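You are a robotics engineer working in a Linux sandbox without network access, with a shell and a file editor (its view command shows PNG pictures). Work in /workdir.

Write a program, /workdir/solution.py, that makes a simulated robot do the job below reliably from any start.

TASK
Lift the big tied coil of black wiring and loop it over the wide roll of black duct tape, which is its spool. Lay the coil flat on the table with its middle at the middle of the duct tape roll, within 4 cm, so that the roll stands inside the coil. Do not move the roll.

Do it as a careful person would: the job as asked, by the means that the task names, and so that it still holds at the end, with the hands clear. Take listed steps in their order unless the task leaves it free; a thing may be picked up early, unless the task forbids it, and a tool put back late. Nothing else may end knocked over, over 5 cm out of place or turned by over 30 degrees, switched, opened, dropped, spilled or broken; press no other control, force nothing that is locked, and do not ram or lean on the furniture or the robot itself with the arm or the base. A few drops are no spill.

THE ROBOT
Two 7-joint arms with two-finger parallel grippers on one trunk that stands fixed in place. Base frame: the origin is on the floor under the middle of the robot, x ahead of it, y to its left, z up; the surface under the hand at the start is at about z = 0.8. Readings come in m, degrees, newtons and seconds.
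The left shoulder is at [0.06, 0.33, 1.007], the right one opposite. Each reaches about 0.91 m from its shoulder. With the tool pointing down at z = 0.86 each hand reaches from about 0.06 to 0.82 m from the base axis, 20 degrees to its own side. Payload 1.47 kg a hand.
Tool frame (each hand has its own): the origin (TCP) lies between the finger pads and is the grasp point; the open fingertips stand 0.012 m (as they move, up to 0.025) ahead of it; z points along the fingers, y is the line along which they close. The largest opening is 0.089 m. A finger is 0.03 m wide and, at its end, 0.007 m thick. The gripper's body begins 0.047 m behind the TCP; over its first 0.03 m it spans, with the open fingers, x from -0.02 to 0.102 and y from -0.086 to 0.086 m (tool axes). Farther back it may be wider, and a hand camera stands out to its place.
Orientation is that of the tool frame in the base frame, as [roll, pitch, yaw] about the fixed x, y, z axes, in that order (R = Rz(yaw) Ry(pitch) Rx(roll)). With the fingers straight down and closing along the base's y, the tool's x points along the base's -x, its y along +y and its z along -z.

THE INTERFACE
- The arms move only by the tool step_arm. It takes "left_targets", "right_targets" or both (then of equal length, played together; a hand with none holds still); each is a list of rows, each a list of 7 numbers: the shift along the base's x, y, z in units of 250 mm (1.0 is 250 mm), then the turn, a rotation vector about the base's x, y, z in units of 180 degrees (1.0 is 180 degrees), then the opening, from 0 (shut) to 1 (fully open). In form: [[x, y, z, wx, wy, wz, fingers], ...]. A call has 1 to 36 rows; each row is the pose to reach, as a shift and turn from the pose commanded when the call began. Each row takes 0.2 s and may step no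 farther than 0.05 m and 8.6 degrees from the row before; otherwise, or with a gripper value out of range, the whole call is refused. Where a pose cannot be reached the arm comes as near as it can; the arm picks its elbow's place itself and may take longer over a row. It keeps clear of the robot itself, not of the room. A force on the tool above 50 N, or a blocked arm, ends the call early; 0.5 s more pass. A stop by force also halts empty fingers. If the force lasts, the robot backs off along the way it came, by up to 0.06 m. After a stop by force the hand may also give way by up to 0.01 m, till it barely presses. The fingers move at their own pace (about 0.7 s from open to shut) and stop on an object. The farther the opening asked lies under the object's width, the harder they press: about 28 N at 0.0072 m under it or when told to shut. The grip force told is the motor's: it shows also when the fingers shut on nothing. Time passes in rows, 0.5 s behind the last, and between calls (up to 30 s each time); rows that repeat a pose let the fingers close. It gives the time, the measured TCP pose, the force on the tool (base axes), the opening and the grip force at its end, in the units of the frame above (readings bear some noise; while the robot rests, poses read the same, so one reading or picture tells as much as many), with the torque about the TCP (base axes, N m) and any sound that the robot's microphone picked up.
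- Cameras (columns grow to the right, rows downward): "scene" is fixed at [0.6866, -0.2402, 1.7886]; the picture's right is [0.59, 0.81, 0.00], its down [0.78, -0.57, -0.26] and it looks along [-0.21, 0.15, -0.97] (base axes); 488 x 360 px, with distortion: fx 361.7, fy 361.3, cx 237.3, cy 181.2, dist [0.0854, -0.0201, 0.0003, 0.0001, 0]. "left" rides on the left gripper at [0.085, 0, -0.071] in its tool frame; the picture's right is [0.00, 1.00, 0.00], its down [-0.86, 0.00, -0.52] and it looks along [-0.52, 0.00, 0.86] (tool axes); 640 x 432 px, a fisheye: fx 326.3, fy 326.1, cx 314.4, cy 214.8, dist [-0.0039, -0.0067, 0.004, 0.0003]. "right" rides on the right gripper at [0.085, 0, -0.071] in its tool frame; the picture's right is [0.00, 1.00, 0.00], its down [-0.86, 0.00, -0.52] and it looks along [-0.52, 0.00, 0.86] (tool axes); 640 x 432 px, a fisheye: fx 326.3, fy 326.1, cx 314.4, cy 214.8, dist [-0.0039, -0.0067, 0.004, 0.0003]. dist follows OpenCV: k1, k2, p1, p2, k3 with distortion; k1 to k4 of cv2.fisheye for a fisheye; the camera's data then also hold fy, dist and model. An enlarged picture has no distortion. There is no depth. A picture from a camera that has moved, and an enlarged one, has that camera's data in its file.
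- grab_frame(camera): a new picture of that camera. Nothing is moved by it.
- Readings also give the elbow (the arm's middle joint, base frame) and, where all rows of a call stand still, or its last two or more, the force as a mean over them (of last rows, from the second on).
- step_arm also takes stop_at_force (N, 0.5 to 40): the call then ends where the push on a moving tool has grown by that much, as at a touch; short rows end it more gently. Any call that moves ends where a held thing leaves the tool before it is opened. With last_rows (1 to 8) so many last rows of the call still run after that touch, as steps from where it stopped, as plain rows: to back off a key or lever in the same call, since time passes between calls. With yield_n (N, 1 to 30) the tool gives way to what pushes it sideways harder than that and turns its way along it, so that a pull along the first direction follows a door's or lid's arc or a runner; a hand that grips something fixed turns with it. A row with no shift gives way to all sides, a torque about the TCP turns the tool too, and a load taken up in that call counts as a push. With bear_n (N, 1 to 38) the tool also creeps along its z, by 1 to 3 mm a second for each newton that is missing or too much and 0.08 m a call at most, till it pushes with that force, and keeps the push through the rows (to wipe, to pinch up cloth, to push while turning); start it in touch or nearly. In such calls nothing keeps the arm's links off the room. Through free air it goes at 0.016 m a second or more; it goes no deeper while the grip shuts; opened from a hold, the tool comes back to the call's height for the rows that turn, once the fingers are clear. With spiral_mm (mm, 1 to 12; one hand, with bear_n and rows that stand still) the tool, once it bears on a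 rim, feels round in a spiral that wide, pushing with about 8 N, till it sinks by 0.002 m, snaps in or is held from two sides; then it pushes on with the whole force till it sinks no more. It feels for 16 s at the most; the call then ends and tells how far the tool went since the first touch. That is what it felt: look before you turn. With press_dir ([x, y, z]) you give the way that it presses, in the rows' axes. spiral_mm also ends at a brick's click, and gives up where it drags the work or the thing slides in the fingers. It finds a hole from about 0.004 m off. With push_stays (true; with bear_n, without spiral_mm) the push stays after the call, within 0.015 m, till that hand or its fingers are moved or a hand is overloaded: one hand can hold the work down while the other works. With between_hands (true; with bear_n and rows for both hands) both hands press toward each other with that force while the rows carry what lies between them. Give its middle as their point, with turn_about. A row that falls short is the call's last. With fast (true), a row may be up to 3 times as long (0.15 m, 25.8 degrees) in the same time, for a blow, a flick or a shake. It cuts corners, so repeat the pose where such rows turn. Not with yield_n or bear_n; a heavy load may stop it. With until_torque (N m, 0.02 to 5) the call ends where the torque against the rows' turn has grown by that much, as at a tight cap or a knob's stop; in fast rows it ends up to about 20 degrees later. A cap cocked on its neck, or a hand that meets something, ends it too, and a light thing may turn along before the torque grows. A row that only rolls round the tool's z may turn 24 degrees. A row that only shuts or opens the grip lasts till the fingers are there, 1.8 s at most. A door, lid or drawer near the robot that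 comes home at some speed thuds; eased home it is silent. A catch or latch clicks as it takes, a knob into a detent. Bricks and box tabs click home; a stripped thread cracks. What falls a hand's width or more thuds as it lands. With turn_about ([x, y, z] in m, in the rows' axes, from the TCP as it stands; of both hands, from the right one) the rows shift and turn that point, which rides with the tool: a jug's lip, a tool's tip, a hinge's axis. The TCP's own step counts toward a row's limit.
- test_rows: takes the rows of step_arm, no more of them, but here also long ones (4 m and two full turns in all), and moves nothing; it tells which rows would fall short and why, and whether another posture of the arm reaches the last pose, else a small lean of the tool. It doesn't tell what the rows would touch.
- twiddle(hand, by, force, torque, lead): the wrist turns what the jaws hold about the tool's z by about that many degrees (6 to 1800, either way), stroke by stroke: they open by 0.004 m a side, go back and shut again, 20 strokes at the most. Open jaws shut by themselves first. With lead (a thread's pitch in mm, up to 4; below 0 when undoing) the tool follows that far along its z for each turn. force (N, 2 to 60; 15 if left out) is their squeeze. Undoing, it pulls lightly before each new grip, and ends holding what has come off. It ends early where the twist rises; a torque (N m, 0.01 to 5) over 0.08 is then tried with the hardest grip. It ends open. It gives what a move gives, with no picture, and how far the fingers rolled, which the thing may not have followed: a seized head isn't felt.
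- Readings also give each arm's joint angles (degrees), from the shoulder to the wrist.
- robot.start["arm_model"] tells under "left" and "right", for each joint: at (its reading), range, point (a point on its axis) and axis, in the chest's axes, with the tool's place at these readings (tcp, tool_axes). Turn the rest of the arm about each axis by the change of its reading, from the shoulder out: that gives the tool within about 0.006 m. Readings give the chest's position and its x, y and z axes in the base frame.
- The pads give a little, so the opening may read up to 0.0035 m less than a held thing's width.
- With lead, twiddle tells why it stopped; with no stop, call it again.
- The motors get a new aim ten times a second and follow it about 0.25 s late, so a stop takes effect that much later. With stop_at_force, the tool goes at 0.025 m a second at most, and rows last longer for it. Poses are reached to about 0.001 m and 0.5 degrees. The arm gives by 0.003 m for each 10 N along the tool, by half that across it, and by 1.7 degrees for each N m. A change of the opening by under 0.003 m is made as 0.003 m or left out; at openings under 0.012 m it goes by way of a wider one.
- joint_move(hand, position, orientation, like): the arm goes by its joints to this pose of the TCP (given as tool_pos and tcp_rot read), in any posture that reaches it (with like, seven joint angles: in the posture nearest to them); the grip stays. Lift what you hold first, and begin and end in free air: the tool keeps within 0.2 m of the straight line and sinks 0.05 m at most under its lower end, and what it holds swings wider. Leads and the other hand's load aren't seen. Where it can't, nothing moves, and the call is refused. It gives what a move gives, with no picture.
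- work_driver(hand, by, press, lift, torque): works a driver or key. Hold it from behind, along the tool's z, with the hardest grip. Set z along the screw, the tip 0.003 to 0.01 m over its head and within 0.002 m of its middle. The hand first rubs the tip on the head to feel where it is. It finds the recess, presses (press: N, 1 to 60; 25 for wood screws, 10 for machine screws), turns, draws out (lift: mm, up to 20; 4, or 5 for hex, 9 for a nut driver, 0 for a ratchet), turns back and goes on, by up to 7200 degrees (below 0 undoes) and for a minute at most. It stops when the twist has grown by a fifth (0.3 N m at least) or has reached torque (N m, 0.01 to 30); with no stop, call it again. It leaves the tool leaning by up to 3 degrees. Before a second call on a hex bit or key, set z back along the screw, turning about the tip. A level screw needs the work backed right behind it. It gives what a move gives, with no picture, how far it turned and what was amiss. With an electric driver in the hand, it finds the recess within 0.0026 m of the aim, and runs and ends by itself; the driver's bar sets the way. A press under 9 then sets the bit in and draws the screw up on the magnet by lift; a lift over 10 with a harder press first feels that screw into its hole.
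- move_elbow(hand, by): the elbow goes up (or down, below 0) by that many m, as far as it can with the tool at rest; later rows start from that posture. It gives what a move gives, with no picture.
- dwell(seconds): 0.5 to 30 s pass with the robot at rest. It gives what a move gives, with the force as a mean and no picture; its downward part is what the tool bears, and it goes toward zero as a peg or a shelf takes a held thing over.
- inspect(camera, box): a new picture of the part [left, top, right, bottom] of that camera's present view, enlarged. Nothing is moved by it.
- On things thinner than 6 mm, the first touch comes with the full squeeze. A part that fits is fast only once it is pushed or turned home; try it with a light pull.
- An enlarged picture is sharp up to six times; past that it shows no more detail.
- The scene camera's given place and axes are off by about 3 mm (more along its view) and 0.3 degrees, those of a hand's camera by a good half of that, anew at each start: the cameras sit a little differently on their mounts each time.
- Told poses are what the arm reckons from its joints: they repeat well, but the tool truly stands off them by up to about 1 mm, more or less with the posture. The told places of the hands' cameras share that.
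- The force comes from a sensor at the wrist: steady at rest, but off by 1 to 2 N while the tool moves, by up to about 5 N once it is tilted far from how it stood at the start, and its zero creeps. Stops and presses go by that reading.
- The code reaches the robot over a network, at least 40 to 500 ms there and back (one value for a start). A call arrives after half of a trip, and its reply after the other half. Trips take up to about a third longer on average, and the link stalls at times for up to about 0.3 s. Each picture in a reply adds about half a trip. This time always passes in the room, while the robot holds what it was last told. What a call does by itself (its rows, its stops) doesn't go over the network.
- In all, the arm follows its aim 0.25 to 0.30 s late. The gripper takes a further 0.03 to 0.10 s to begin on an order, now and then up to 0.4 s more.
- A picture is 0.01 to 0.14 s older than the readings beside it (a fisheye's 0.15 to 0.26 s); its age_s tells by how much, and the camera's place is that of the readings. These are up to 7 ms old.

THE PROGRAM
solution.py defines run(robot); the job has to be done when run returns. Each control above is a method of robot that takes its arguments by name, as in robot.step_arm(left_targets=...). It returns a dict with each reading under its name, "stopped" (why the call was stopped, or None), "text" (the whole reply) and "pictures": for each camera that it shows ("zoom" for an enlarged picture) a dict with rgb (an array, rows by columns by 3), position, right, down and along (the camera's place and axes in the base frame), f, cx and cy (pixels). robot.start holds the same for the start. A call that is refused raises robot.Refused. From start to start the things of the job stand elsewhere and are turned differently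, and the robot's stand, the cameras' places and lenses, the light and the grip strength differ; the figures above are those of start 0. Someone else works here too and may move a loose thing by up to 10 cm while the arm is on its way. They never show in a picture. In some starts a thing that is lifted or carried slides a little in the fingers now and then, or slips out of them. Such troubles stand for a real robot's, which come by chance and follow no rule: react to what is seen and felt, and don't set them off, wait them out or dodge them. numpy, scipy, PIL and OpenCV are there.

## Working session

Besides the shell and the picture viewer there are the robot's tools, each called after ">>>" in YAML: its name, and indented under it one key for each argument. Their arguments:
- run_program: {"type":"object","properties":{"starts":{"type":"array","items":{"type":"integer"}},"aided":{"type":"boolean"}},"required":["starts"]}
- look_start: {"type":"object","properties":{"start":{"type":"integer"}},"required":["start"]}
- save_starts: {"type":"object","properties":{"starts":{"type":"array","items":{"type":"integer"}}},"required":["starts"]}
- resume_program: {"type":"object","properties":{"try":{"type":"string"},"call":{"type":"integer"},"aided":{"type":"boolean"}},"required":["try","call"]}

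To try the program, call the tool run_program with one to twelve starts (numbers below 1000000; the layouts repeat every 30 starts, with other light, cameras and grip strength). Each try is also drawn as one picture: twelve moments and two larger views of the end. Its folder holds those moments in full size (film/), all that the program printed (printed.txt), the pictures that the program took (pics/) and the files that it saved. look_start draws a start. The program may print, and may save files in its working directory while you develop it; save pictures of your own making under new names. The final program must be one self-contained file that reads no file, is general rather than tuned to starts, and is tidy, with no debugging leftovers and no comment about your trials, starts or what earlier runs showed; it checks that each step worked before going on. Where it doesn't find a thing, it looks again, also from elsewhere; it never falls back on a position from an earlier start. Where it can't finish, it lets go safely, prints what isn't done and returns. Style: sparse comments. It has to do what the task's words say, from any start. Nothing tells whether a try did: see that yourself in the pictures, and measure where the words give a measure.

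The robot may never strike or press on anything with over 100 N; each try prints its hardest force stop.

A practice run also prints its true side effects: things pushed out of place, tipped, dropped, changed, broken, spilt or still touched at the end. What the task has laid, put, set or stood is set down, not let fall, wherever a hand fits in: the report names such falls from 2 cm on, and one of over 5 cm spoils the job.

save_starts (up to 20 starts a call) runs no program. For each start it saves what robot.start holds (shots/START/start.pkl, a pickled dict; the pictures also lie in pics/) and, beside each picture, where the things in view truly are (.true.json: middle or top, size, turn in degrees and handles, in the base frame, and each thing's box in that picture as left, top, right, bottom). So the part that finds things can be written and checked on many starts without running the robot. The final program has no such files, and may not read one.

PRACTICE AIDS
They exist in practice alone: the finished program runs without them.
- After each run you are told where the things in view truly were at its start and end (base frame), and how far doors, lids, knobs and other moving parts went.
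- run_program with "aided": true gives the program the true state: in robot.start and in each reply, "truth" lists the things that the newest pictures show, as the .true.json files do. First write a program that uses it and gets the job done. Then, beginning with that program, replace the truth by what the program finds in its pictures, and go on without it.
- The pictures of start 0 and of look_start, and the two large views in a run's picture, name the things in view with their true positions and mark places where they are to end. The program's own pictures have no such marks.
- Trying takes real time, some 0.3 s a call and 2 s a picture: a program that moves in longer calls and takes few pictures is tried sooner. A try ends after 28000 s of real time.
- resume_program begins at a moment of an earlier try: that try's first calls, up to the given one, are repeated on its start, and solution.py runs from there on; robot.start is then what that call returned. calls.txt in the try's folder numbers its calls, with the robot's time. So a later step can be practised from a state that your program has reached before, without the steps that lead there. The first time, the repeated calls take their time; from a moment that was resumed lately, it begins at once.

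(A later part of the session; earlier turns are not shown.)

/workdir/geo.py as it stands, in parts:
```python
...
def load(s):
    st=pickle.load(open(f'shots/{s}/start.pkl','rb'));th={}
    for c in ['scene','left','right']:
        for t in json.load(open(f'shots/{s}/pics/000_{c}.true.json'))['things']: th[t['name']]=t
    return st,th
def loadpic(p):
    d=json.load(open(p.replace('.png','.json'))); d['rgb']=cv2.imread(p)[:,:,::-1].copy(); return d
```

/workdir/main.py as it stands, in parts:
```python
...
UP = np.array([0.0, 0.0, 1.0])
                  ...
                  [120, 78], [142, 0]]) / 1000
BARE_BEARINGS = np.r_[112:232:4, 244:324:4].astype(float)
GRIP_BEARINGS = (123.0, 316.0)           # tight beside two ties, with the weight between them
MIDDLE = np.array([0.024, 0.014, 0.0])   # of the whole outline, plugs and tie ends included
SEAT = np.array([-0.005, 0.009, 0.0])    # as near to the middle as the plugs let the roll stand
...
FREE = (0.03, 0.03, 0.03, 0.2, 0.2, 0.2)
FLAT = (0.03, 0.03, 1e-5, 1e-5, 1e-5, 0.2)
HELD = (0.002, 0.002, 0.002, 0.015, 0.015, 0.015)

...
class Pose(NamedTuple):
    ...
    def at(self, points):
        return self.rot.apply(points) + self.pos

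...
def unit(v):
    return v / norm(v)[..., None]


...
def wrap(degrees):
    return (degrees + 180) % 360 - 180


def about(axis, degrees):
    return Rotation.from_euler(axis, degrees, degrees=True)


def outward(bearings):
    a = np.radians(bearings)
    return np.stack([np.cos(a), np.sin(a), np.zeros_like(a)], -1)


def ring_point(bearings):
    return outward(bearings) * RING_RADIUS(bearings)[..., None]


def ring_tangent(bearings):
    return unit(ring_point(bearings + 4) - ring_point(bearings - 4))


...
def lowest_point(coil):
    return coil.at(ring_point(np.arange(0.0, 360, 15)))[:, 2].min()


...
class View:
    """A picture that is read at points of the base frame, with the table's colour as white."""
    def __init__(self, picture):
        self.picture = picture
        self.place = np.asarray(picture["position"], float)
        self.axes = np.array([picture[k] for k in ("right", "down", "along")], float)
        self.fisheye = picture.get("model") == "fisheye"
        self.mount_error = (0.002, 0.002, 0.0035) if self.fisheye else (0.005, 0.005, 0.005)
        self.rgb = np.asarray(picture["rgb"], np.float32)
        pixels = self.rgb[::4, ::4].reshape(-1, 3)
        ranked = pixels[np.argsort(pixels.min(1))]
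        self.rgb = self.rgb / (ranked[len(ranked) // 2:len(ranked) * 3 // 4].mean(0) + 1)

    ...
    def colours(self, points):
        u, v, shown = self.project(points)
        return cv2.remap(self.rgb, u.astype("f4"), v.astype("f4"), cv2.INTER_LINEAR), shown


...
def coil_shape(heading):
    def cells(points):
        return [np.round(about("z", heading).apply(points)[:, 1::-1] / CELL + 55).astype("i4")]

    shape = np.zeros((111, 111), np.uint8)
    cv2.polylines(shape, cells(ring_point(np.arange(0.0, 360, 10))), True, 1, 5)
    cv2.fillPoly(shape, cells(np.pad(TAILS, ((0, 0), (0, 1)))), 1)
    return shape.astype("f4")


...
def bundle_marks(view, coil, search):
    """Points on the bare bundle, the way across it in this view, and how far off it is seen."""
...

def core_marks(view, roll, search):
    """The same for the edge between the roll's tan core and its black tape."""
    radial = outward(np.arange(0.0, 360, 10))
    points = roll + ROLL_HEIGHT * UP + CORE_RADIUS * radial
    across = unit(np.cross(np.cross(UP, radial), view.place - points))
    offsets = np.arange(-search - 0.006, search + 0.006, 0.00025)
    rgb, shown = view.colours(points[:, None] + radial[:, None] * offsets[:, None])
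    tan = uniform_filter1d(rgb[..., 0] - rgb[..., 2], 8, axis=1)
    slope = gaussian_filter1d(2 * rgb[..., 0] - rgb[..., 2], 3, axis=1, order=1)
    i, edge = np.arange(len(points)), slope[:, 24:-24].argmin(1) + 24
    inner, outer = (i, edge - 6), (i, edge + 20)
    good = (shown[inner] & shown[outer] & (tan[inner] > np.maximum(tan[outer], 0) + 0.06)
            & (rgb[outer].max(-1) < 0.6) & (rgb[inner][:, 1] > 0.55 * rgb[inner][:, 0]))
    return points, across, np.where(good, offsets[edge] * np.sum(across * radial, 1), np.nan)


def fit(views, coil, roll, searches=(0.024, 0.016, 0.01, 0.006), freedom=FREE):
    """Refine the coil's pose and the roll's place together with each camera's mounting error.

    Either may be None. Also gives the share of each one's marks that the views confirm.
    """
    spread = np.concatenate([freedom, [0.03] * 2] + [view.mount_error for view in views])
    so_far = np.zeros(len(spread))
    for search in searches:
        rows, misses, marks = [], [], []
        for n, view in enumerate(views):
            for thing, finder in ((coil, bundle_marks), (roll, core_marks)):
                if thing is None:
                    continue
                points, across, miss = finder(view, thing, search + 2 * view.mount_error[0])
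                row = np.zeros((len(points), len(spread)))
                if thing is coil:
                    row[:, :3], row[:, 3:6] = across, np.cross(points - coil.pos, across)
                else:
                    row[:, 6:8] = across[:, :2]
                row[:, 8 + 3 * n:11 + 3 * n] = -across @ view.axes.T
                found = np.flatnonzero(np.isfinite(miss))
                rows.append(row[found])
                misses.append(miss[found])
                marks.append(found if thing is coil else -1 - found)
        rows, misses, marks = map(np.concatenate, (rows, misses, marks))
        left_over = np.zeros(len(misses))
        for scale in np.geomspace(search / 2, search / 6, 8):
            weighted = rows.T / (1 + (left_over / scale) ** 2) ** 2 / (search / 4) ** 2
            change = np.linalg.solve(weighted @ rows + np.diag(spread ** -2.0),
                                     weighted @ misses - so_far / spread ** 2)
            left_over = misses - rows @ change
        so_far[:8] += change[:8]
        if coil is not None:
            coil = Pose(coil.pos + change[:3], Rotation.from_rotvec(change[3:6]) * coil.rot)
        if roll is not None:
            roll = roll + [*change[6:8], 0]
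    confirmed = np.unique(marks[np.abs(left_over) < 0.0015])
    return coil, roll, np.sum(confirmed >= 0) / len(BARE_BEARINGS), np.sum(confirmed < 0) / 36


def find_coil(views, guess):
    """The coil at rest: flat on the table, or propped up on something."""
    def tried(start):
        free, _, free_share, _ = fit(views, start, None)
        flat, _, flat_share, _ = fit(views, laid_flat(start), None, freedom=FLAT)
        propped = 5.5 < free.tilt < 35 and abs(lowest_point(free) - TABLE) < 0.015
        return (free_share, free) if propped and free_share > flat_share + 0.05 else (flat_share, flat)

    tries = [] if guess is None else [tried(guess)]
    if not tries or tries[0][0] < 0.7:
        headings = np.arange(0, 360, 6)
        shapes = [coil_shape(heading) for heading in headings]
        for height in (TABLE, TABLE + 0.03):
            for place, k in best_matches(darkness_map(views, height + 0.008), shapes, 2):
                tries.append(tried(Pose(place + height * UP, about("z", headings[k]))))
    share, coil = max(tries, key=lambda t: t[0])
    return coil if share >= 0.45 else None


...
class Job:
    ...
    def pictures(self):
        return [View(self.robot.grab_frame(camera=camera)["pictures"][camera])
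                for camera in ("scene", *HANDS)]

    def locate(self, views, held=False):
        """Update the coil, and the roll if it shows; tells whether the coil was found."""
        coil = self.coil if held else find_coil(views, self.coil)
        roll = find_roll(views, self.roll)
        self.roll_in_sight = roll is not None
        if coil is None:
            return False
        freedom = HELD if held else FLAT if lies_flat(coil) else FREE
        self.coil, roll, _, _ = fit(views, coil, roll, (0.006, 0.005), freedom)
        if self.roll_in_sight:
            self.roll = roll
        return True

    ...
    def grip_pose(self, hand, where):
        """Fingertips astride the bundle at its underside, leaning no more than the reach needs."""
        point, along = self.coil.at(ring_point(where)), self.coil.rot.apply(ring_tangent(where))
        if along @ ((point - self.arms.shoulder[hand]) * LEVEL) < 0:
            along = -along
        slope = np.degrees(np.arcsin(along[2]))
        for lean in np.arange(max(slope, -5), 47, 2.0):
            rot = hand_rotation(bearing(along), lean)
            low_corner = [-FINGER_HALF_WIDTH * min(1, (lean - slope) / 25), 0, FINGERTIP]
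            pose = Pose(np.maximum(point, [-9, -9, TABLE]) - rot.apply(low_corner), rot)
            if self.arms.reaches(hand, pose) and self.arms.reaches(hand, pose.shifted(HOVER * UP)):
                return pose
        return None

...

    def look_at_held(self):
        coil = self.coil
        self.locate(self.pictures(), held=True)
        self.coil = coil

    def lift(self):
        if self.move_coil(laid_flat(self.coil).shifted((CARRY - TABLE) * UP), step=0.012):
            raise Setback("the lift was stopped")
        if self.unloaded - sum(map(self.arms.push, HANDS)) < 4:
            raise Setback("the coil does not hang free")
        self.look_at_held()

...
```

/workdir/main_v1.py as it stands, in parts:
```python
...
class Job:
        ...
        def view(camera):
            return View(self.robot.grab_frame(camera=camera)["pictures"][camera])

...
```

```bash
cd /workdir; cut -c1-230 runs/011_start0/log.txt; echo; grep -E "SEE|left the" runs/011_start{1,3,5}/log.txt | cut -c22-250
```

```text
  SEE coil [700.5   6.6 818. ] hd 0.1 tilt 0.0 roll [ 425.9 -102.4] share 1.00 1.00 ERR coil [0.5 1.6 0. ] roll [-0.1 -0.4] yaw 0.0 tilt 0
#1 t6.4 [ 482.6  216.2 1031.9] F[0.1 -0.1 0.1] w88.9 | [ 494.6 -253.4 1024.9] F[0.0 -0.5 -0.1] w88.9 T[0.7 0.005 0.818] y0 t0 R[0.426 -0.102] y-90   
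#2 t8.8 [ 520.5  263.  1020. ] F[0.0 -0.1 0.1] w88.9 | [ 520.4 -277.5 1020. ] F[0.2 -0.3 -0.1] w88.9 T[0.7 0.005 0.818] y0 t0 R[0.426 -0.102] y-90   
#3 t12.2 [595.1 117.1 894.1] F[0.0 0.2 0.2] w48.4 | [ 777.9 -101.4  896.7] F[-0.2 -0.5 -0.1] w48.1 T[0.7 0.005 0.818] y0 t0 R[0.426 -0.102] y-90   
  SEE coil [699.3   6.8 818. ] hd 2.1 tilt 0.0 roll [ 425.9 -102.4] HIDDEN share 0.96 0.03 ERR coil [-0.7  1.8  0. ] roll [-0.1 -0.4] yaw 0.0 tilt 0
#7 t15.4 [590.1 113.4 879.6] F[-0.1 0.5 0.3] w48.4 | [781.2 -98.7 882. ] F[-0.3 -0.3 -0.1] w48.1 T[0.7 0.005 0.818] y0 t0 R[0.426 -0.102] y-90   
#8 t18.2 [590.3 113.3 829.1] F[0.0 0.3 0.1] w48.4 | [781.  -98.3 831.3] F[-0.2 -0.5 0.0] w48.1 T[0.7 0.005 0.818] y0 t0 R[0.426 -0.102] y-90   
#9 t20.1 [590.5 113.3 823.9] F[0.4 0.0 0.5] w48.4 | [781.2 -98.6 831.7] F[-0.2 -0.6 -0.1] w48.1 T[0.7 0.005 0.818] y0 t0 R[0.426 -0.102] y-90 in row 5 (left hand): the force on the tool cha  
#10 t21.1 [590.5 113.1 824.9] F[0.0 -0.1 0.1] w48.4 | [781.2 -98.6 831.8] F[-0.2 -0.5 -0.2] w48.1 T[0.7 0.005 0.818] y0 t0 R[0.426 -0.102] y-90   
#11 t23.0 [590.6 113.1 824.9] F[-0.1 0.1 0.1] w48.4 | [781.2 -98.4 825.5] F[0.2 -0.2 0.3] w48.1 T[0.7 0.005 0.818] y0 t0 R[0.426 -0.102] y-90 in row 6 (right hand): the force on the tool ch  
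#12 t24.1 [590.6 113.1 824.9] F[0.0 -0.1 -0.1] w48.4 | [781.1 -98.6 826.3] F[-0.1 -0.2 -0.1] w48.1 T[0.7 0.005 0.818] y0 t0 R[0.426 -0.102] y-90   
#13 t25.5 [591.8 111.8 826.1] F[2.3 -2.0 1.1] w26.8 | [780.  -97.3 827.9] F[-3.1 0.2 0.8] w25.5 T[0.701 0.005 0.818] y0 t0 R[0.426 -0.102] y-90   
#14 t27.3 [590.5 113.5 880. ] F[1.0 -0.2 -4.3] w26.5 | [781.1 -98.5 880.5] F[-0.2 -0.2 -0.5] w0.0 T[0.697 0.006 0.842] y-1 t11 R[0.426 -0.102] y-90 in row 5 (right hand): the held thing left the   
#15 t30.9 [590.5 113.9 826.8] F[-2.4 2.5 -0.4] w26.8 | [781.  -98.5 880.5] F[-0.1 -0.2 -0.2] w0.0 T[0.698 0.005 0.819] y-1 t0 R[0.426 -0.102] y-90   
#16 t32.5 [590.6 113.6 826.6] F[0.2 0.2 0.3] w38.0 | [781.1 -98.4 880.5] F[-0.1 -0.1 -0.1] w0.0 T[0.698 0.005 0.818] y-1 t0 R[0.426 -0.102] y-90   
#17 t34.9 [590.2 114.  968.9] F[-0.2 0.1 0.0] w38.0 | [780.3 -99.8 961.7] F[-0.1 -0.3 -0.5] w0.0 T[0.698 0.005 0.818] y-1 t0 R[0.426 -0.102] y-90  SHORT 
  SEE coil [697.2   6.  818. ] hd -1.6 tilt 0.0 roll [ 425.2 -101.9] share 1.00 0.78 ERR coil [-0.8  1.   0. ] roll [-0.8  0.1] yaw -1.0 tilt 0
#21 t37.8 [595.8 119.7 894.1] F[0.1 0.1 0.0] w48.1 | [ 770.8 -105.2  895. ] F[-0.1 -0.2 -0.2] w47.3 T[0.698 0.005 0.818] y-1 t0 R[0.426 -0.102] y-90   
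  SEE coil [696.7   6.4 818. ] hd 0.9 tilt 0.0 roll [ 425.2 -101.9] HIDDEN share 1.00 0.19 ERR coil [-1.3  1.4 -0. ] roll [-0.8  0.1] yaw -1.0 tilt 0
#25 t40.3 [590.3 115.7 879.4] F[0.5 0.4 -0.2] w48.1 | [ 775.8 -100.6  880.7] F[-0.2 -0.5 -0.6] w47.6 T[0.698 0.005 0.818] y-1 t0 R[0.426 -0.102] y-90   
#26 t43.3 [590.1 115.5 829.2] F[0.3 0.3 0.2] w48.1 | [ 776.  -100.6  829.9] F[-0.1 -0.3 -0.3] w47.3 T[0.698 0.005 0.818] y-1 t0 R[0.426 -0.102] y-90   
#27 t45.0 [590.6 115.1 824.1] F[0.3 0.0 0.7] w48.1 | [ 776.1 -100.7  830.2] F[-0.2 -0.3 -0.1] w47.3 T[0.698 0.005 0.818] y-1 t0 R[0.426 -0.102] y-90 in row 5 (left hand): the force on the tool cha  
#28 t46.1 [590.4 115.4 825.4] F[0.5 0.2 0.3] w48.1 | [ 776.1 -100.7  830.2] F[-0.1 -0.3 -0.1] w47.3 T[0.698 0.005 0.818] y-1 t0 R[0.426 -0.102] y-90   
#29 t48.1 [590.3 115.4 825.5] F[0.4 0.1 0.2] w48.1 | [ 776.3 -100.6  825.3] F[-0.4 -0.1 0.6] w47.3 T[0.698 0.005 0.818] y-1 t0 R[0.426 -0.102] y-90 in row 6 (right hand): the force on the tool ch  
#30 t49.1 [590.3 115.4 825.5] F[0.3 0.0 0.4] w48.1 | [ 776.2 -100.9  826.2] F[0.1 -0.2 -0.3] w47.6 T[0.698 0.005 0.818] y-1 t0 R[0.426 -0.102] y-90   
#31 t50.9 [591.5 114.4 826. ] F[4.0 -2.4 0.2] w26.8 | [775.1 -98.8 827.1] F[-3.0 0.6 0.6] w25.5 T[0.698 0.006 0.818] y-1 t0 R[0.426 -0.102] y-90   
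#32 t52.9 [591.1 115.4 892.1] F[2.9 -0.7 -4.6] w26.8 | [774.  -98.8 891.1] F[-3.3 1.0 -3.3] w25.2 T[0.697 0.006 0.883] y-1 t0 R[0.426 -0.102] y-90   
  SEE held coil [697.3   6.2 886.5] hd 0.5 tilt 0.1 roll [ 425.2 -101.9] HIDDEN share 0.62 0.36 ERR coil [0.3 0.2 3.5] roll [-0.8  0.1] yaw -1.0 tilt 1 KIN [-0.3  0.4  3. ]
#36 t59.5 [374.5  28.2 892.6] F[3.4 -0.3 -4.1] w26.8 | [ 557.1 -187.   891.2] F[-3.7 0.1 -3.3] w25.2 T[0.481 -0.081 0.883] y-1 t1 R[0.426 -0.102] y-90   
#37 t60.5 [365.1  23.9 892.6] F[4.3 -1.0 -4.0] w26.8 | [ 548.  -191.2  892.2] F[-4.5 0.6 -3.3] w25.2 T[0.471 -0.085 0.884] y-1 t1 R[0.426 -0.102] y-90   
  SEE held coil [470.8 -84.9 886. ] hd 0.9 tilt 0.3 roll [ 426.5 -102.8] share 0.42 1.00 ERR coil [-0.2  1.1  2. ] roll [ 0.5 -0.8] yaw -1.0 tilt 1 KIN [0.  0.8 2. ]
#41 t65.1 [350.3  11.2 833.4] F[3.0 0.6 -3.9] w26.8 | [ 532.1 -204.6  831.8] F[-3.3 -0.8 -4.3] w24.7 T[0.456 -0.098 0.821] y-2 t0 R[0.426 -0.102] y-90   
#42 t66.3 [350.   11.4 830.5] F[1.0 3.1 5.5] w26.8 | [ 532.2 -204.6  828.4] F[-6.1 -1.8 1.2] w24.7 T[0.457 -0.098 0.818] y-1 t0 R[0.426 -0.102] y-90   
#43 t67.9 [349.8  11.4 830.5] F[0.3 0.3 -0.1] w38.5 | [ 532.1 -204.8  828.6] F[-0.3 -0.2 -0.4] w38.0 T[0.456 -0.098 0.818] y-1 t0 R[0.426 -0.102] y-90   
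#44 t70.3 [348.7  11.9 969.9] F[-0.1 0.0 0.0] w38.5 | [ 534.5 -204.4  969.7] F[-0.2 -0.4 -0.5] w38.0 T[0.456 -0.098 0.818] y-1 t0 R[0.426 -0.102] y-90   
  SEE coil [455.6 -96.2 818. ] hd -0.2 tilt 0.0 roll [ 426.2 -102. ] share 0.98 1.00 ERR coil [-0.4  1.8 -0. ] roll [ 0.2 -0. ] yaw -1.0 tilt 0

xt:  SEE coil [700.4 -43.1 818. ] hd 0.1 tilt 0.0 roll [449.5 -17.2] share 1.00 1.00 ERR coil [0.4 1.9 0. ] roll [-0.5 -0.2] yaw 0.0 tilt 0
xt:  SEE coil [700.9 -40.7 818. ] hd 3.8 tilt 0.0 roll [450.3 -16.5] share 0.98 1.00 ERR coil [ 0.9  4.3 -0. ] roll [0.3 0.5] yaw 0.0 tilt 0
xt:  SEE held coil [701.1 -40.8 884.7] hd 3.7 tilt 0.7 roll [451.2 -17.1] share 0.62 0.97 ERR coil [1.1 2.2 2.7] roll [ 1.2 -0.1] yaw 0.0 tilt 0 KIN [0.9 2.3 4. ]
xt:  SEE held coil [495.5   1.1 885. ] hd 3.6 tilt 0.4 roll [450.9 -16.9] share 0.42 1.00 ERR coil [1.5 2.1 3. ] roll [0.9 0.1] yaw 0.0 tilt 1 KIN [2.  2.9 4. ]
xt:  SEE coil [477.8 -11.5 818. ] hd 0.4 tilt 0.0 roll [451.  -17.5] share 0.98 1.00 ERR coil [-0.2  1.5 -0. ] roll [ 1.  -0.5] yaw 0.0 tilt 0
xt:  SEE coil [750.3   3.5 818. ] hd 0.5 tilt 0.0 roll [ 469.4 -105.4] share 1.00 1.00 ERR coil [ 0.3 -1.5  0. ] roll [ 0.4 -2.4] yaw 0.0 tilt 0
xt:  SEE coil [750.3   6.6 818. ] hd 0.4 tilt 0.0 roll [ 470.2 -102. ] share 0.98 0.83 ERR coil [ 0.3  1.6 -0. ] roll [1.2 1. ] yaw 0.0 tilt 0
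xt:#14 t26.1 [644.  117.4 886.8] F[-0.2 0.1 0.4] w0.0 | [ 827.  -102.6  890.7] F[-1.6 0.5 -4.4] w23.1 T[0.755 0.007 0.851] y-2 t12 R[0.469 -0.103] y-90 in row 6 (left hand): the held thing left the t  
xt:  SEE coil [754.7   7.5 818. ] hd -2.2 tilt 0.0 roll [ 470.  -102.6] share 1.00 0.83 ERR coil [-0.3  0.5 -0. ] roll [1.  0.4] yaw -2.0 tilt 0
xt:  SEE coil [754.8   7.9 818. ] hd -1.7 tilt 0.0 roll [ 469.6 -102.6] share 0.96 0.86 ERR coil [-0.2  0.9 -0. ] roll [0.6 0.4] yaw -2.0 tilt 0
xt:  SEE held coil [755.6   7.5 885. ] hd -2.0 tilt 0.5 roll [ 471.5 -102.7] share 0.58 0.83 ERR coil [0.6 0.5 2. ] roll [2.5 0.3] yaw -2.0 tilt 0 KIN [-0.2  0.9  3. ]
xt:  SEE held coil [517.8 -89.6 885.2] hd -2.0 tilt 0.3 roll [ 469.7 -102.3] share 0.52 1.00 ERR coil [-0.2  0.4  2.2] roll [0.7 0.7] yaw -2.0 tilt 1 KIN [-0.   1.9  3. ]
xt:  SEE coil [498.9 -98.6 818. ] hd -1.9 tilt 0.0 roll [ 469.9 -102.8] share 0.98 1.00 ERR coil [-0.1  0.4 -0. ] roll [0.9 0.2] yaw -2.0 tilt 0
xt:  SEE coil [649.8 -43.1 818. ] hd -0.3 tilt 0.0 roll [382.5  -4.6] share 1.00 1.00 ERR coil [-0.2  1.9  0. ] roll [-1.5  0.4] yaw 0.0 tilt 0
xt:  SEE coil [652.2 -44.2 818. ] hd 1.1 tilt 0.0 roll [386.8  -6. ] share 0.98 0.97 ERR coil [ 2.2  0.8 -0. ] roll [ 2.8 -1. ] yaw 0.0 tilt 0
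xt:  SEE held coil [652.9 -44.3 884.9] hd 1.0 tilt 0.6 roll [385.5  -6.4] share 0.56 1.00 ERR coil [-0.1 -0.3  5.9] roll [ 1.5 -1.4] yaw 0.0 tilt 1 KIN [-0.8 -0.2  7. ]
xt:  SEE held coil [432.6  11.  883.6] hd 1.1 tilt 0.7 roll [385.   -6.3] share 0.52 1.00 ERR coil [-0.4 -1.   5.6] roll [ 1.  -1.3] yaw 1.0 tilt 2 KIN [-1.8 -1.5  8. ]
xt:  SEE coil [417.3   0.3 818. ] hd 1.5 tilt 0.0 roll [386.6  -5.8] share 1.00 1.00 ERR coil [ 2.3  0.3 -0. ] roll [ 2.6 -0.8] yaw 1.0 tilt 0
```

```bash
cd /workdir && python3 - <<'EOF'
s=open('main.py').read()
s=s.replace('''GRIP_BEARINGS =''','''TIE_BEARINGS = np.array([102.0, 236.9, 330.8])
GRIP_BEARINGS =''',1)
s=s.replace('''def core_marks(''','''def tie_marks(view, coil, search):
    """The same for the white ties, which show how the coil is turned."""
    bearings = np.repeat(TIE_BEARINGS, 5)
    lanes = np.tile(np.linspace(-0.004, 0.004, 5), len(TIE_BEARINGS))
    band = np.cross(ring_tangent(bearings), UP)
    points = coil.at(ring_point(bearings) + band * lanes[:, None] + TIE_HEIGHT * UP)
    along = coil.rot.apply(ring_tangent(bearings))
    across = unit(np.cross(coil.rot.apply(band), points - view.place))
    offsets = np.arange(-search - 0.008, search + 0.008, 0.0005)
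    rgb, shown = view.colours(points[:, None] + along[:, None] * offsets[:, None])
    white = gaussian_filter1d(rgb.min(-1), 3, axis=1)
    beside = np.maximum(white[:, :-32], white[:, 32:])
    i, peak = np.arange(len(points)), (white[:, 16:-16] - beside).argmax(1)
    good = shown.all(1) & (beside[i, peak] < 0.45) & (white[i, peak + 16] > beside[i, peak] + 0.15)
    return points, across, np.where(good, offsets[peak + 16] * np.sum(across * along, 1), np.nan)


def core_marks(''')
s=s.replace('TIE_BEARINGS = np.array([102.0, 236.9, 330.8])','TIE_BEARINGS, TIE_HEIGHT = np.array([102.0, 236.9, 330.8]), 0.019')
open('main.py','w').write(s)
EOF
cat > data.py <<'EOF'
import glob,pickle,os
from main import *
from geo import load,loadpic
def tpose(t):
    R=about('z',t['yaw']+90); return Pose(np.array(t['centre'])-R.apply(MIDDLE)-0.018*UP,R)
def looks(pattern):
    for d in sorted(glob.glob(pattern)):
        if not os.path.exists(d+'/looks.pkl'): continue
        L=pickle.load(open(d+'/looks.pkl','rb'))
        fs={c:sorted(glob.glob(f'{d}/pics/*_{c}.png')) for c in('scene','left','right')}
        for k,l in enumerate(L):
            if k>=len(fs['right']): break
            l['views']=[View(loadpic(fs[c][k])) for c in fs]; l['name']=f"{d[5:]}:{k}"; l['k']=k
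            yield l
def shots():
    for s in range(40):
        st,th=load(s)
        yield dict(views=[View(st['pictures'][c]) for c in('scene','left','right')],truth=th,name=f's{s}',held=False,prior=None,roll=None,k=0)
EOF
cat > calib3.py <<'EOF'
from data import *
np.set_printoptions(suppress=True,precision=1,linewidth=250)
A=[[] for _ in range(3)];B=[[] for _ in range(3)]
for l in list(shots())+list(looks('runs/011*')):
    if l['k']>1: continue
    c=tpose(l['truth']['wiring loom'])
    o=[]
    for v in l['views']:
        p,a,m=tie_marks(v,c,0.012)
        for k in range(3):
            mm=m[5*k:5*k+5]; o.append(np.nanmean(mm)*1e3 if np.isfinite(mm).any() else np.nan)
            if np.isfinite(mm).sum()>=4 and v.fisheye:
                al=c.rot.apply(ring_tangent(TIE_BEARINGS[k]))
                A[k].append([a[5*k+2]@al,a[5*k+2][2]]);B[k].append(np.nanmean(mm))
    if l['k']==1 or l['name'] in('s0','s1','s2','s7','s20'): print(l['name'],np.array(o))
    if l['k']==1:
        for v in l['views'][1:]: print('   ',bundle_marks(v,c,0.01)[2]*1e3)
for k in range(3):
    x=np.linalg.lstsq(np.array(A[k]),np.array(B[k]),rcond=None)[0]; print(k,len(B[k]),x*1e3,np.std(np.array(A[k])@x-B[k])*1e3)
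EOF
python3 calib3.py
```

```text
s0 [-5.2  2.1  4.9 -0.5  nan  2.4  2.3 -2.7  nan]
s1 [-3.2  7.6 -0.3  2.8 -1.6  nan -1.3 -1.5  3.7]
s2 [ 1.9  2.6 -2.5  3.3  nan  nan  1.3 -3.3  0.3]
s7 [ 2.9  0.9 -0.5  1.5  nan  1.3  2.3 -1.6  nan]
s20 [-3.3  0.8  nan  nan  2.1  3.9  1.2  nan  1.5]
011_start0:1 [-2.2  nan  nan  0.5  2.3  nan  nan  nan  3. ]
    [ 0.5  0.  -0.2 -0.7 -1.  -1.2 -1.5 -1.7 -2.  -2.2 -2.2 -2.2 -3.   nan  nan  nan  nan  nan  nan  nan  nan  nan  nan  nan  nan -0.7 -0.7 -1.2 -1.7 -1.5 -1.2 -1.  -1.  -0.7 -0.7 -0.7 -1.5 -1.7 -2.  -2.  -2.5 -2.2 -2.2  nan  nan  nan  nan  nan  nan
  nan]
    [nan nan nan nan nan nan nan nan nan 1.8 1.8 1.8 1.8 1.8 1.5 1.8 2.  1.8 1.8 1.8 2.3 2.3 2.3 2.5 2.3 2.5 nan nan nan nan nan nan nan nan nan nan nan 1.3 1.5 2.  1.8 2.  2.  1.8 1.8 1.8 3.8 1.8 2.3 1.3]
011_start1:1 [-3.2  nan  nan -1.3  nan  nan  nan  nan  2.4]
    [-2.  -2.2 -2.2 -2.2 -2.2 -2.  -1.5 -1.5 -1.  -0.7 -0.5 -0.7  nan  nan  nan  nan  nan  nan  nan  nan  nan  nan  nan  nan  nan  4.5  4.5  4.8  4.5  5.   5.8  6.   6.5  6.3  6.8  6.5  6.   5.3  5.3  5.3  5.   4.5  4.5  4.5  nan  nan  nan  nan  nan
  nan]
    [ nan  nan  nan  nan  nan  nan  nan  nan  nan  nan -1.2 -1.2 -1.  -1.2 -1.  -1.  -0.7 -0.5 -0.5 -0.7 -0.2 -0.2 -0.2 -0.2 -0.2  0.   0.   0.   nan  nan  nan  nan  nan  nan  nan  nan  nan  nan  nan  nan  0.5  0.   0.3  0.5  0.3  0.3  1.3  0.8  0.
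  0. ]
011_start3:1 [-4.5  9.2  0.7 -2.  -1.7  nan  0.4  nan  1.2]
    [-0.2 -0.5 -0.5 -0.2 -0.2  0.   0.3  0.3  0.5  0.8  0.8  1.   0.8  nan  nan  nan  nan  nan  nan  nan  nan  nan  nan  nan  nan  nan  3.8  4.   4.3  4.   4.   4.5  5.3  5.3  5.8  4.8  5.   3.8  4.   3.8  3.5  3.5  3.5  3.5  nan  nan  nan  nan  nan
  nan]
    [ nan  nan  nan  nan  nan  nan  nan  nan  nan  nan  0.5  0.3  0.5  0.5  0.5  0.3  0.3  0.5  0.5  0.5  0.5  0.5  0.5  1.   nan -2.7  nan  nan  nan  nan  nan  nan  nan  nan  nan  nan  nan  nan  1.8  2.   2.5  3.   3.   3.3  3.3  4.5  4.8  3.3  3.5
  3.3]
011_start5:1 [ 0.4  nan  nan -2.5  nan  nan  nan -1.6  2.4]
    [2.3 2.5 2.5 2.5 2.8 3.  3.3 3.3 3.5 3.3 4.  3.5 nan nan nan nan nan nan nan nan nan nan nan nan nan 5.  5.  5.  5.3 5.  4.3 4.3 4.8 5.  4.8 4.8 4.3 3.8 3.3 3.  2.8 2.8 2.8 2.5 nan nan nan nan nan nan]
    [ nan  nan  nan  nan  nan  nan  nan  nan  nan  nan -0.2 -0.5 -0.5 -0.5 -0.5 -0.2 -0.5  0.   0.   0.   0.   0.3  0.   0.3  0.3  0.   0.   0.3  0.  -0.5  nan  nan  nan  nan  nan  nan  nan -1.5 -1.  -0.7 -0.2 -0.2 -0.2 -0.2 -0.2  0.3  0.  -0.2  0.
 -0.5]
0 70 [ 1.1 -1.7] 1.9540714050533272
1 64 [-0.5 -1.9] 1.6513139336602998
2 1 [ 1.1 -1. ] 0.0
```

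```bash
cd /workdir && python3 - <<'EOF'
s=open('main.py').read()
s=s.replace('MIDDLE = np.array([0.024, 0.014, 0.0]) ','MIDDLE = np.array([0.024, 0.013, 0.0]) ')
s=s.replace('np.array([102.0, 236.9, 330.8]), 0.019','np.array([102.4, 236.9, 331.3]), 0.0172')
a=s.index('def fit('); b=s.index('def find_coil')
s=s[:a]+'''def fit(views, coil, roll, searches=(0.024, 0.016, 0.01, 0.006), freedom=FREE):
    """Refine the coil's pose and the roll's place together with each camera's mounting error.

    Either may be None. Also gives the share of each one's outline that the views confirm.
    """
    spread = np.concatenate([freedom, [0.03] * 2] + [view.mount_error for view in views])
    so_far = np.zeros(len(spread))
    for search in searches:
        rows, misses, marks = [], [], []
        for n, view in enumerate(views):
            for kind, (thing, finder) in enumerate(((coil, bundle_marks), (roll, core_marks), (coil, tie_marks))):
                if thing is None:
                    continue
                points, across, miss = finder(view, thing, search + 2 * view.mount_error[0])
                row = np.zeros((len(points), len(spread)))
                if thing is coil:
                    row[:, :3], row[:, 3:6] = across, np.cross(points - coil.pos, across)
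                else:
                    row[:, 6:8] = across[:, :2]
                row[:, 8 + 6 * n:14 + 6 * n] = np.c_[across @ view.axes.T, np.cross(points - view.place, across)]
                found = np.flatnonzero(np.isfinite(miss))
                rows.append(row[found])
                misses.append(miss[found])
                marks.append(np.c_[np.full(len(found), kind), found])
        rows, misses, marks = map(np.concatenate, (rows, misses, marks))
        left_over = np.zeros(len(misses))
        for scale in np.geomspace(search / 2, search / 5, 8):
            weighted = rows.T / (1 + (left_over / scale) ** 2) ** 2 / (search / 4) ** 2
            change = np.linalg.solve(weighted @ rows + np.diag(spread ** -2.0),
                                     weighted @ misses - so_far / spread ** 2)
            left_over = misses - rows @ change
        so_far[:8] += change[:8]
        if coil is not None:
            coil = Pose(coil.pos + change[:3], Rotation.from_rotvec(change[3:6]) * coil.rot)
        if roll is not None:
            roll = roll + [*change[6:8], 0]
    confirmed = np.unique(marks[np.abs(left_over) < 0.0015], axis=0)[:, 0]
    return coil, roll, np.sum(confirmed == 0) / len(BARE_BEARINGS), np.sum(confirmed == 1) / len(ALL_BEARINGS)


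'''+s[b:]
s=s.replace("self.mount_error = (0.002, 0.002, 0.0035) if self.fisheye else (0.005, 0.005, 0.005)","self.mount_error = np.array([4, 4, 6, 5, 5, 5]) / (2000 if self.fisheye else 1000)")
s=s.replace('BARE_BEARINGS = np','ALL_BEARINGS = np.arange(0.0, 360, 10)\nBARE_BEARINGS = np')
s=s.replace('outward(np.arange(0.0, 360, 10))','outward(ALL_BEARINGS)').replace('ring_point(np.arange(0.0, 360, 10))','ring_point(ALL_BEARINGS)').replace('ring_point(np.arange(0.0, 360, 15))','ring_point(ALL_BEARINGS)')
open('main.py','w').write(s)
EOF
cat > offline.py <<'EOF'
import sys,time
from data import *
np.set_printoptions(suppress=True,precision=1,linewidth=250)
E=[]
src=shots() if sys.argv[1]=='shots' else looks(sys.argv[1])
for l in src:
    j=Job.__new__(Job); j.coil=l['prior'] and Pose(l['prior'][0],Rotation.from_rotvec(l['prior'][1])); j.roll=l['roll']
    t0=time.process_time(); ok=j.locate(l['views'],l['held']); dt=time.process_time()-t0
    t,q=l['truth']['wiring loom'],l['truth']['duct tape']
    if not ok: print(l['name'],'FAIL');continue
    c=j.coil
    e=np.r_[(c.at(MIDDLE+[0,0,.018])-t['centre'])*1e3,wrap(c.heading-t['yaw']-90),c.tilt-t['tilt'],(j.roll-q['centre'])[:2]*1e3]
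    if not l['held']: E.append(e)
    if len(sys.argv)>2 or (np.abs(e)>[4,4,8,1.5,3,4,4]).any() or t['tilt']>4: print(l['name'],'held' if l['held'] else '',e,'tilt',t['tilt'],'' if j.roll_in_sight else 'HIDDEN','%.1fs'%dt)
E=np.array(E);print(len(E),'mean',E.mean(0),'std',E.std(0),'max',np.abs(E).max(0))
EOF
python3 offline.py shots; python3 offline.py 'runs/011*' v; python3 calib3.py | tail -n 3
```

```text
s14  [ 0.6 -5.4  0.  -0.8  0.   0.6 -2.9] tilt 0  1.2s
s15  [-0.8 -4.6  0.  -0.5  0.  -1.3 -2.7] tilt 0  1.3s
40 mean [-0.8 -1.3  0.  -0.2  0.  -1.1 -0.8] std [1.2 1.6 0.  0.2 0.  1.1 1.2] max [3.9 5.4 0.  0.8 0.  3.7 2.9]
011_start0:0  [-0.1  0.5  0.  -0.   0.  -0.5 -0.7] tilt 0  1.2s
011_start0:1  [-0.1  0.5  0.   0.3  0.  -0.1 -0.4] tilt 0 HIDDEN 0.2s
011_start0:2  [-1.3  0.4  0.   0.   0.  -1.1  0.2] tilt 0  0.1s
011_start0:3  [-0.8  0.2  0.   0.5  0.  -0.8  0.1] tilt 0 HIDDEN 0.3s
011_start0:4 held [ 0.9 -0.9  3.3  0.   0.  -0.8  0.1] tilt 1 HIDDEN 0.2s
011_start0:5 held [ 0.7 -0.7  1.6  0.  -0.3  0.6 -0.9] tilt 1  0.0s
011_start0:6  [ 0.1  0.4 -0.  -0.5  0.   0.3 -0.1] tilt 0  0.1s
011_start1:0  [-0.4  1.1  0.   0.1  0.  -1.3 -0.2] tilt 0  1.1s
011_start1:1  [ 1.9  2.9 -0.   0.7  0.   1.8  0.7] tilt 0  0.1s
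011_start1:2 held [2.6 1.3 2.1 1.8 0.7 2.2 1.4] tilt 0  0.0s
011_start1:3 held [ 2.4  0.2  2.8  0.8 -0.7  0.8  0.2] tilt 1  0.0s
011_start1:4  [ 0.1  0.7 -0.  -0.2  0.   0.8 -0.3] tilt 0  0.1s
011_start3:0  [-0.5 -2.1  0.  -0.   0.  -0.3 -2.1] tilt 0  1.1s
011_start3:1  [-0.1  0.5 -0.  -0.   0.   0.5  1.4] tilt 0  0.1s
011_start3:2  [-0.6 -0.4 -0.  -0.2  0.   0.3  1.1] tilt 0  0.1s
011_start3:3  [-0.3  0.3 -0.  -0.1  0.   0.5  1.3] tilt 0  0.1s
011_start3:4 held [ 0.6 -0.9  1.5 -0.1  0.2  2.4  0. ] tilt 0  0.0s
011_start3:5 held [ 0.1 -0.5  1.5 -0.2 -0.8  0.5  0.8] tilt 1  0.0s
011_start3:6  [-0.3 -0.6 -0.   0.1  0.   0.7  0.2] tilt 0  0.1s
011_start5:0  [-0.7  0.8  0.  -0.   0.  -1.8  0.6] tilt 0  1.1s
011_start5:1  [ 2.1 -0.5 -0.   0.2  0.   3.1 -0.7] tilt 0  0.1s
011_start5:2 held [ 1.1 -0.1  4.8  0.1 -0.8  2.  -1. ] tilt 1  0.0s
011_start5:3 held [ 0.6 -1.7  4.2 -0.3 -1.4  0.8 -1.7] tilt 2  0.0s
011_start5:4  [ 2.1 -1.2 -0.  -0.2  0.   2.4 -0.9] tilt 0  0.1s
16 mean [ 0.1  0.2 -0.   0.   0.   0.3  0. ] std [1.  1.  0.  0.3 0.  1.3 0.9] max [2.1 2.9 0.  0.7 0.  3.1 2.1]
0 71 [0.5 0.2] 2.006375517535811
1 69 [ 0.3 -0.2] 1.6199989928215828
2 1 [-1.   0.9] 0.0
```

```bash
cd /workdir && python3 - <<'EOF'
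s=open('main.py').read()
s=s.replace('HELD = (0.002, 0.002, 0.002, 0.015, 0.015, 0.015)','HELD = (0.003, 0.003, 0.004, 0.04, 0.04, 0.02)')
s=s.replace('fit(views, coil, roll, (0.006, 0.005), freedom)','fit(views, coil, roll, (0.01, 0.007, 0.005), freedom)')
s=s.replace('''    def look_at_held(self):
        coil = self.coil
        self.locate(self.pictures(), held=True)
        self.coil = coil

''','')
s=s.replace('self.look_at_held()','self.locate(self.pictures(), held=True)')
s=s.replace('''        point, along = self.coil.at(ring_point(where)), self.coil.rot.apply(ring_tangent(where))
''','''        point = self.coil.at(ring_point(where) - 0.0015 * outward(where))
        along = self.coil.rot.apply(ring_tangent(where))
''')
open('main.py','w').write(s)
EOF
python3 offline.py 'runs/011*' v | grep -E "held|mean"; cat main.py dbg.py > solution.py
```

```text
011_start0:4 held [ 1.2 -1.   2.7 -0.1  1.5 -0.8  0.1] tilt 1 HIDDEN 0.2s
011_start0:5 held [ 1.2 -1.   0.8 -0.2  0.8  0.5 -0.6] tilt 1  0.0s
011_start1:2 held [ 1.6 -0.5  3.5  0.5  1.3  1.6  0. ] tilt 0  0.0s
011_start1:3 held [ 2.  -0.1  3.1  0.3 -0.4  0.8  0.2] tilt 1  0.0s
011_start3:4 held [ 1.4 -1.8 -0.8  0.1  0.4  4.1 -1.3] tilt 0  0.0s
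011_start3:5 held [-0.1 -0.8  0.4 -0.2 -0.5  0.5  0.5] tilt 1  0.0s
011_start5:2 held [ 1.5  0.3  3.6  0.1 -0.8  3.3 -0.5] tilt 1  0.0s
011_start5:3 held [ 1.3 -1.6  2.1 -0.3 -0.5  1.3 -1.1] tilt 2  0.0s
16 mean [ 0.1  0.2 -0.   0.   0.   0.2 -0. ] std [1.  1.1 0.  0.3 0.  1.3 0.8] max [2.2 2.7 0.  0.7 0.  3.  2. ]
```

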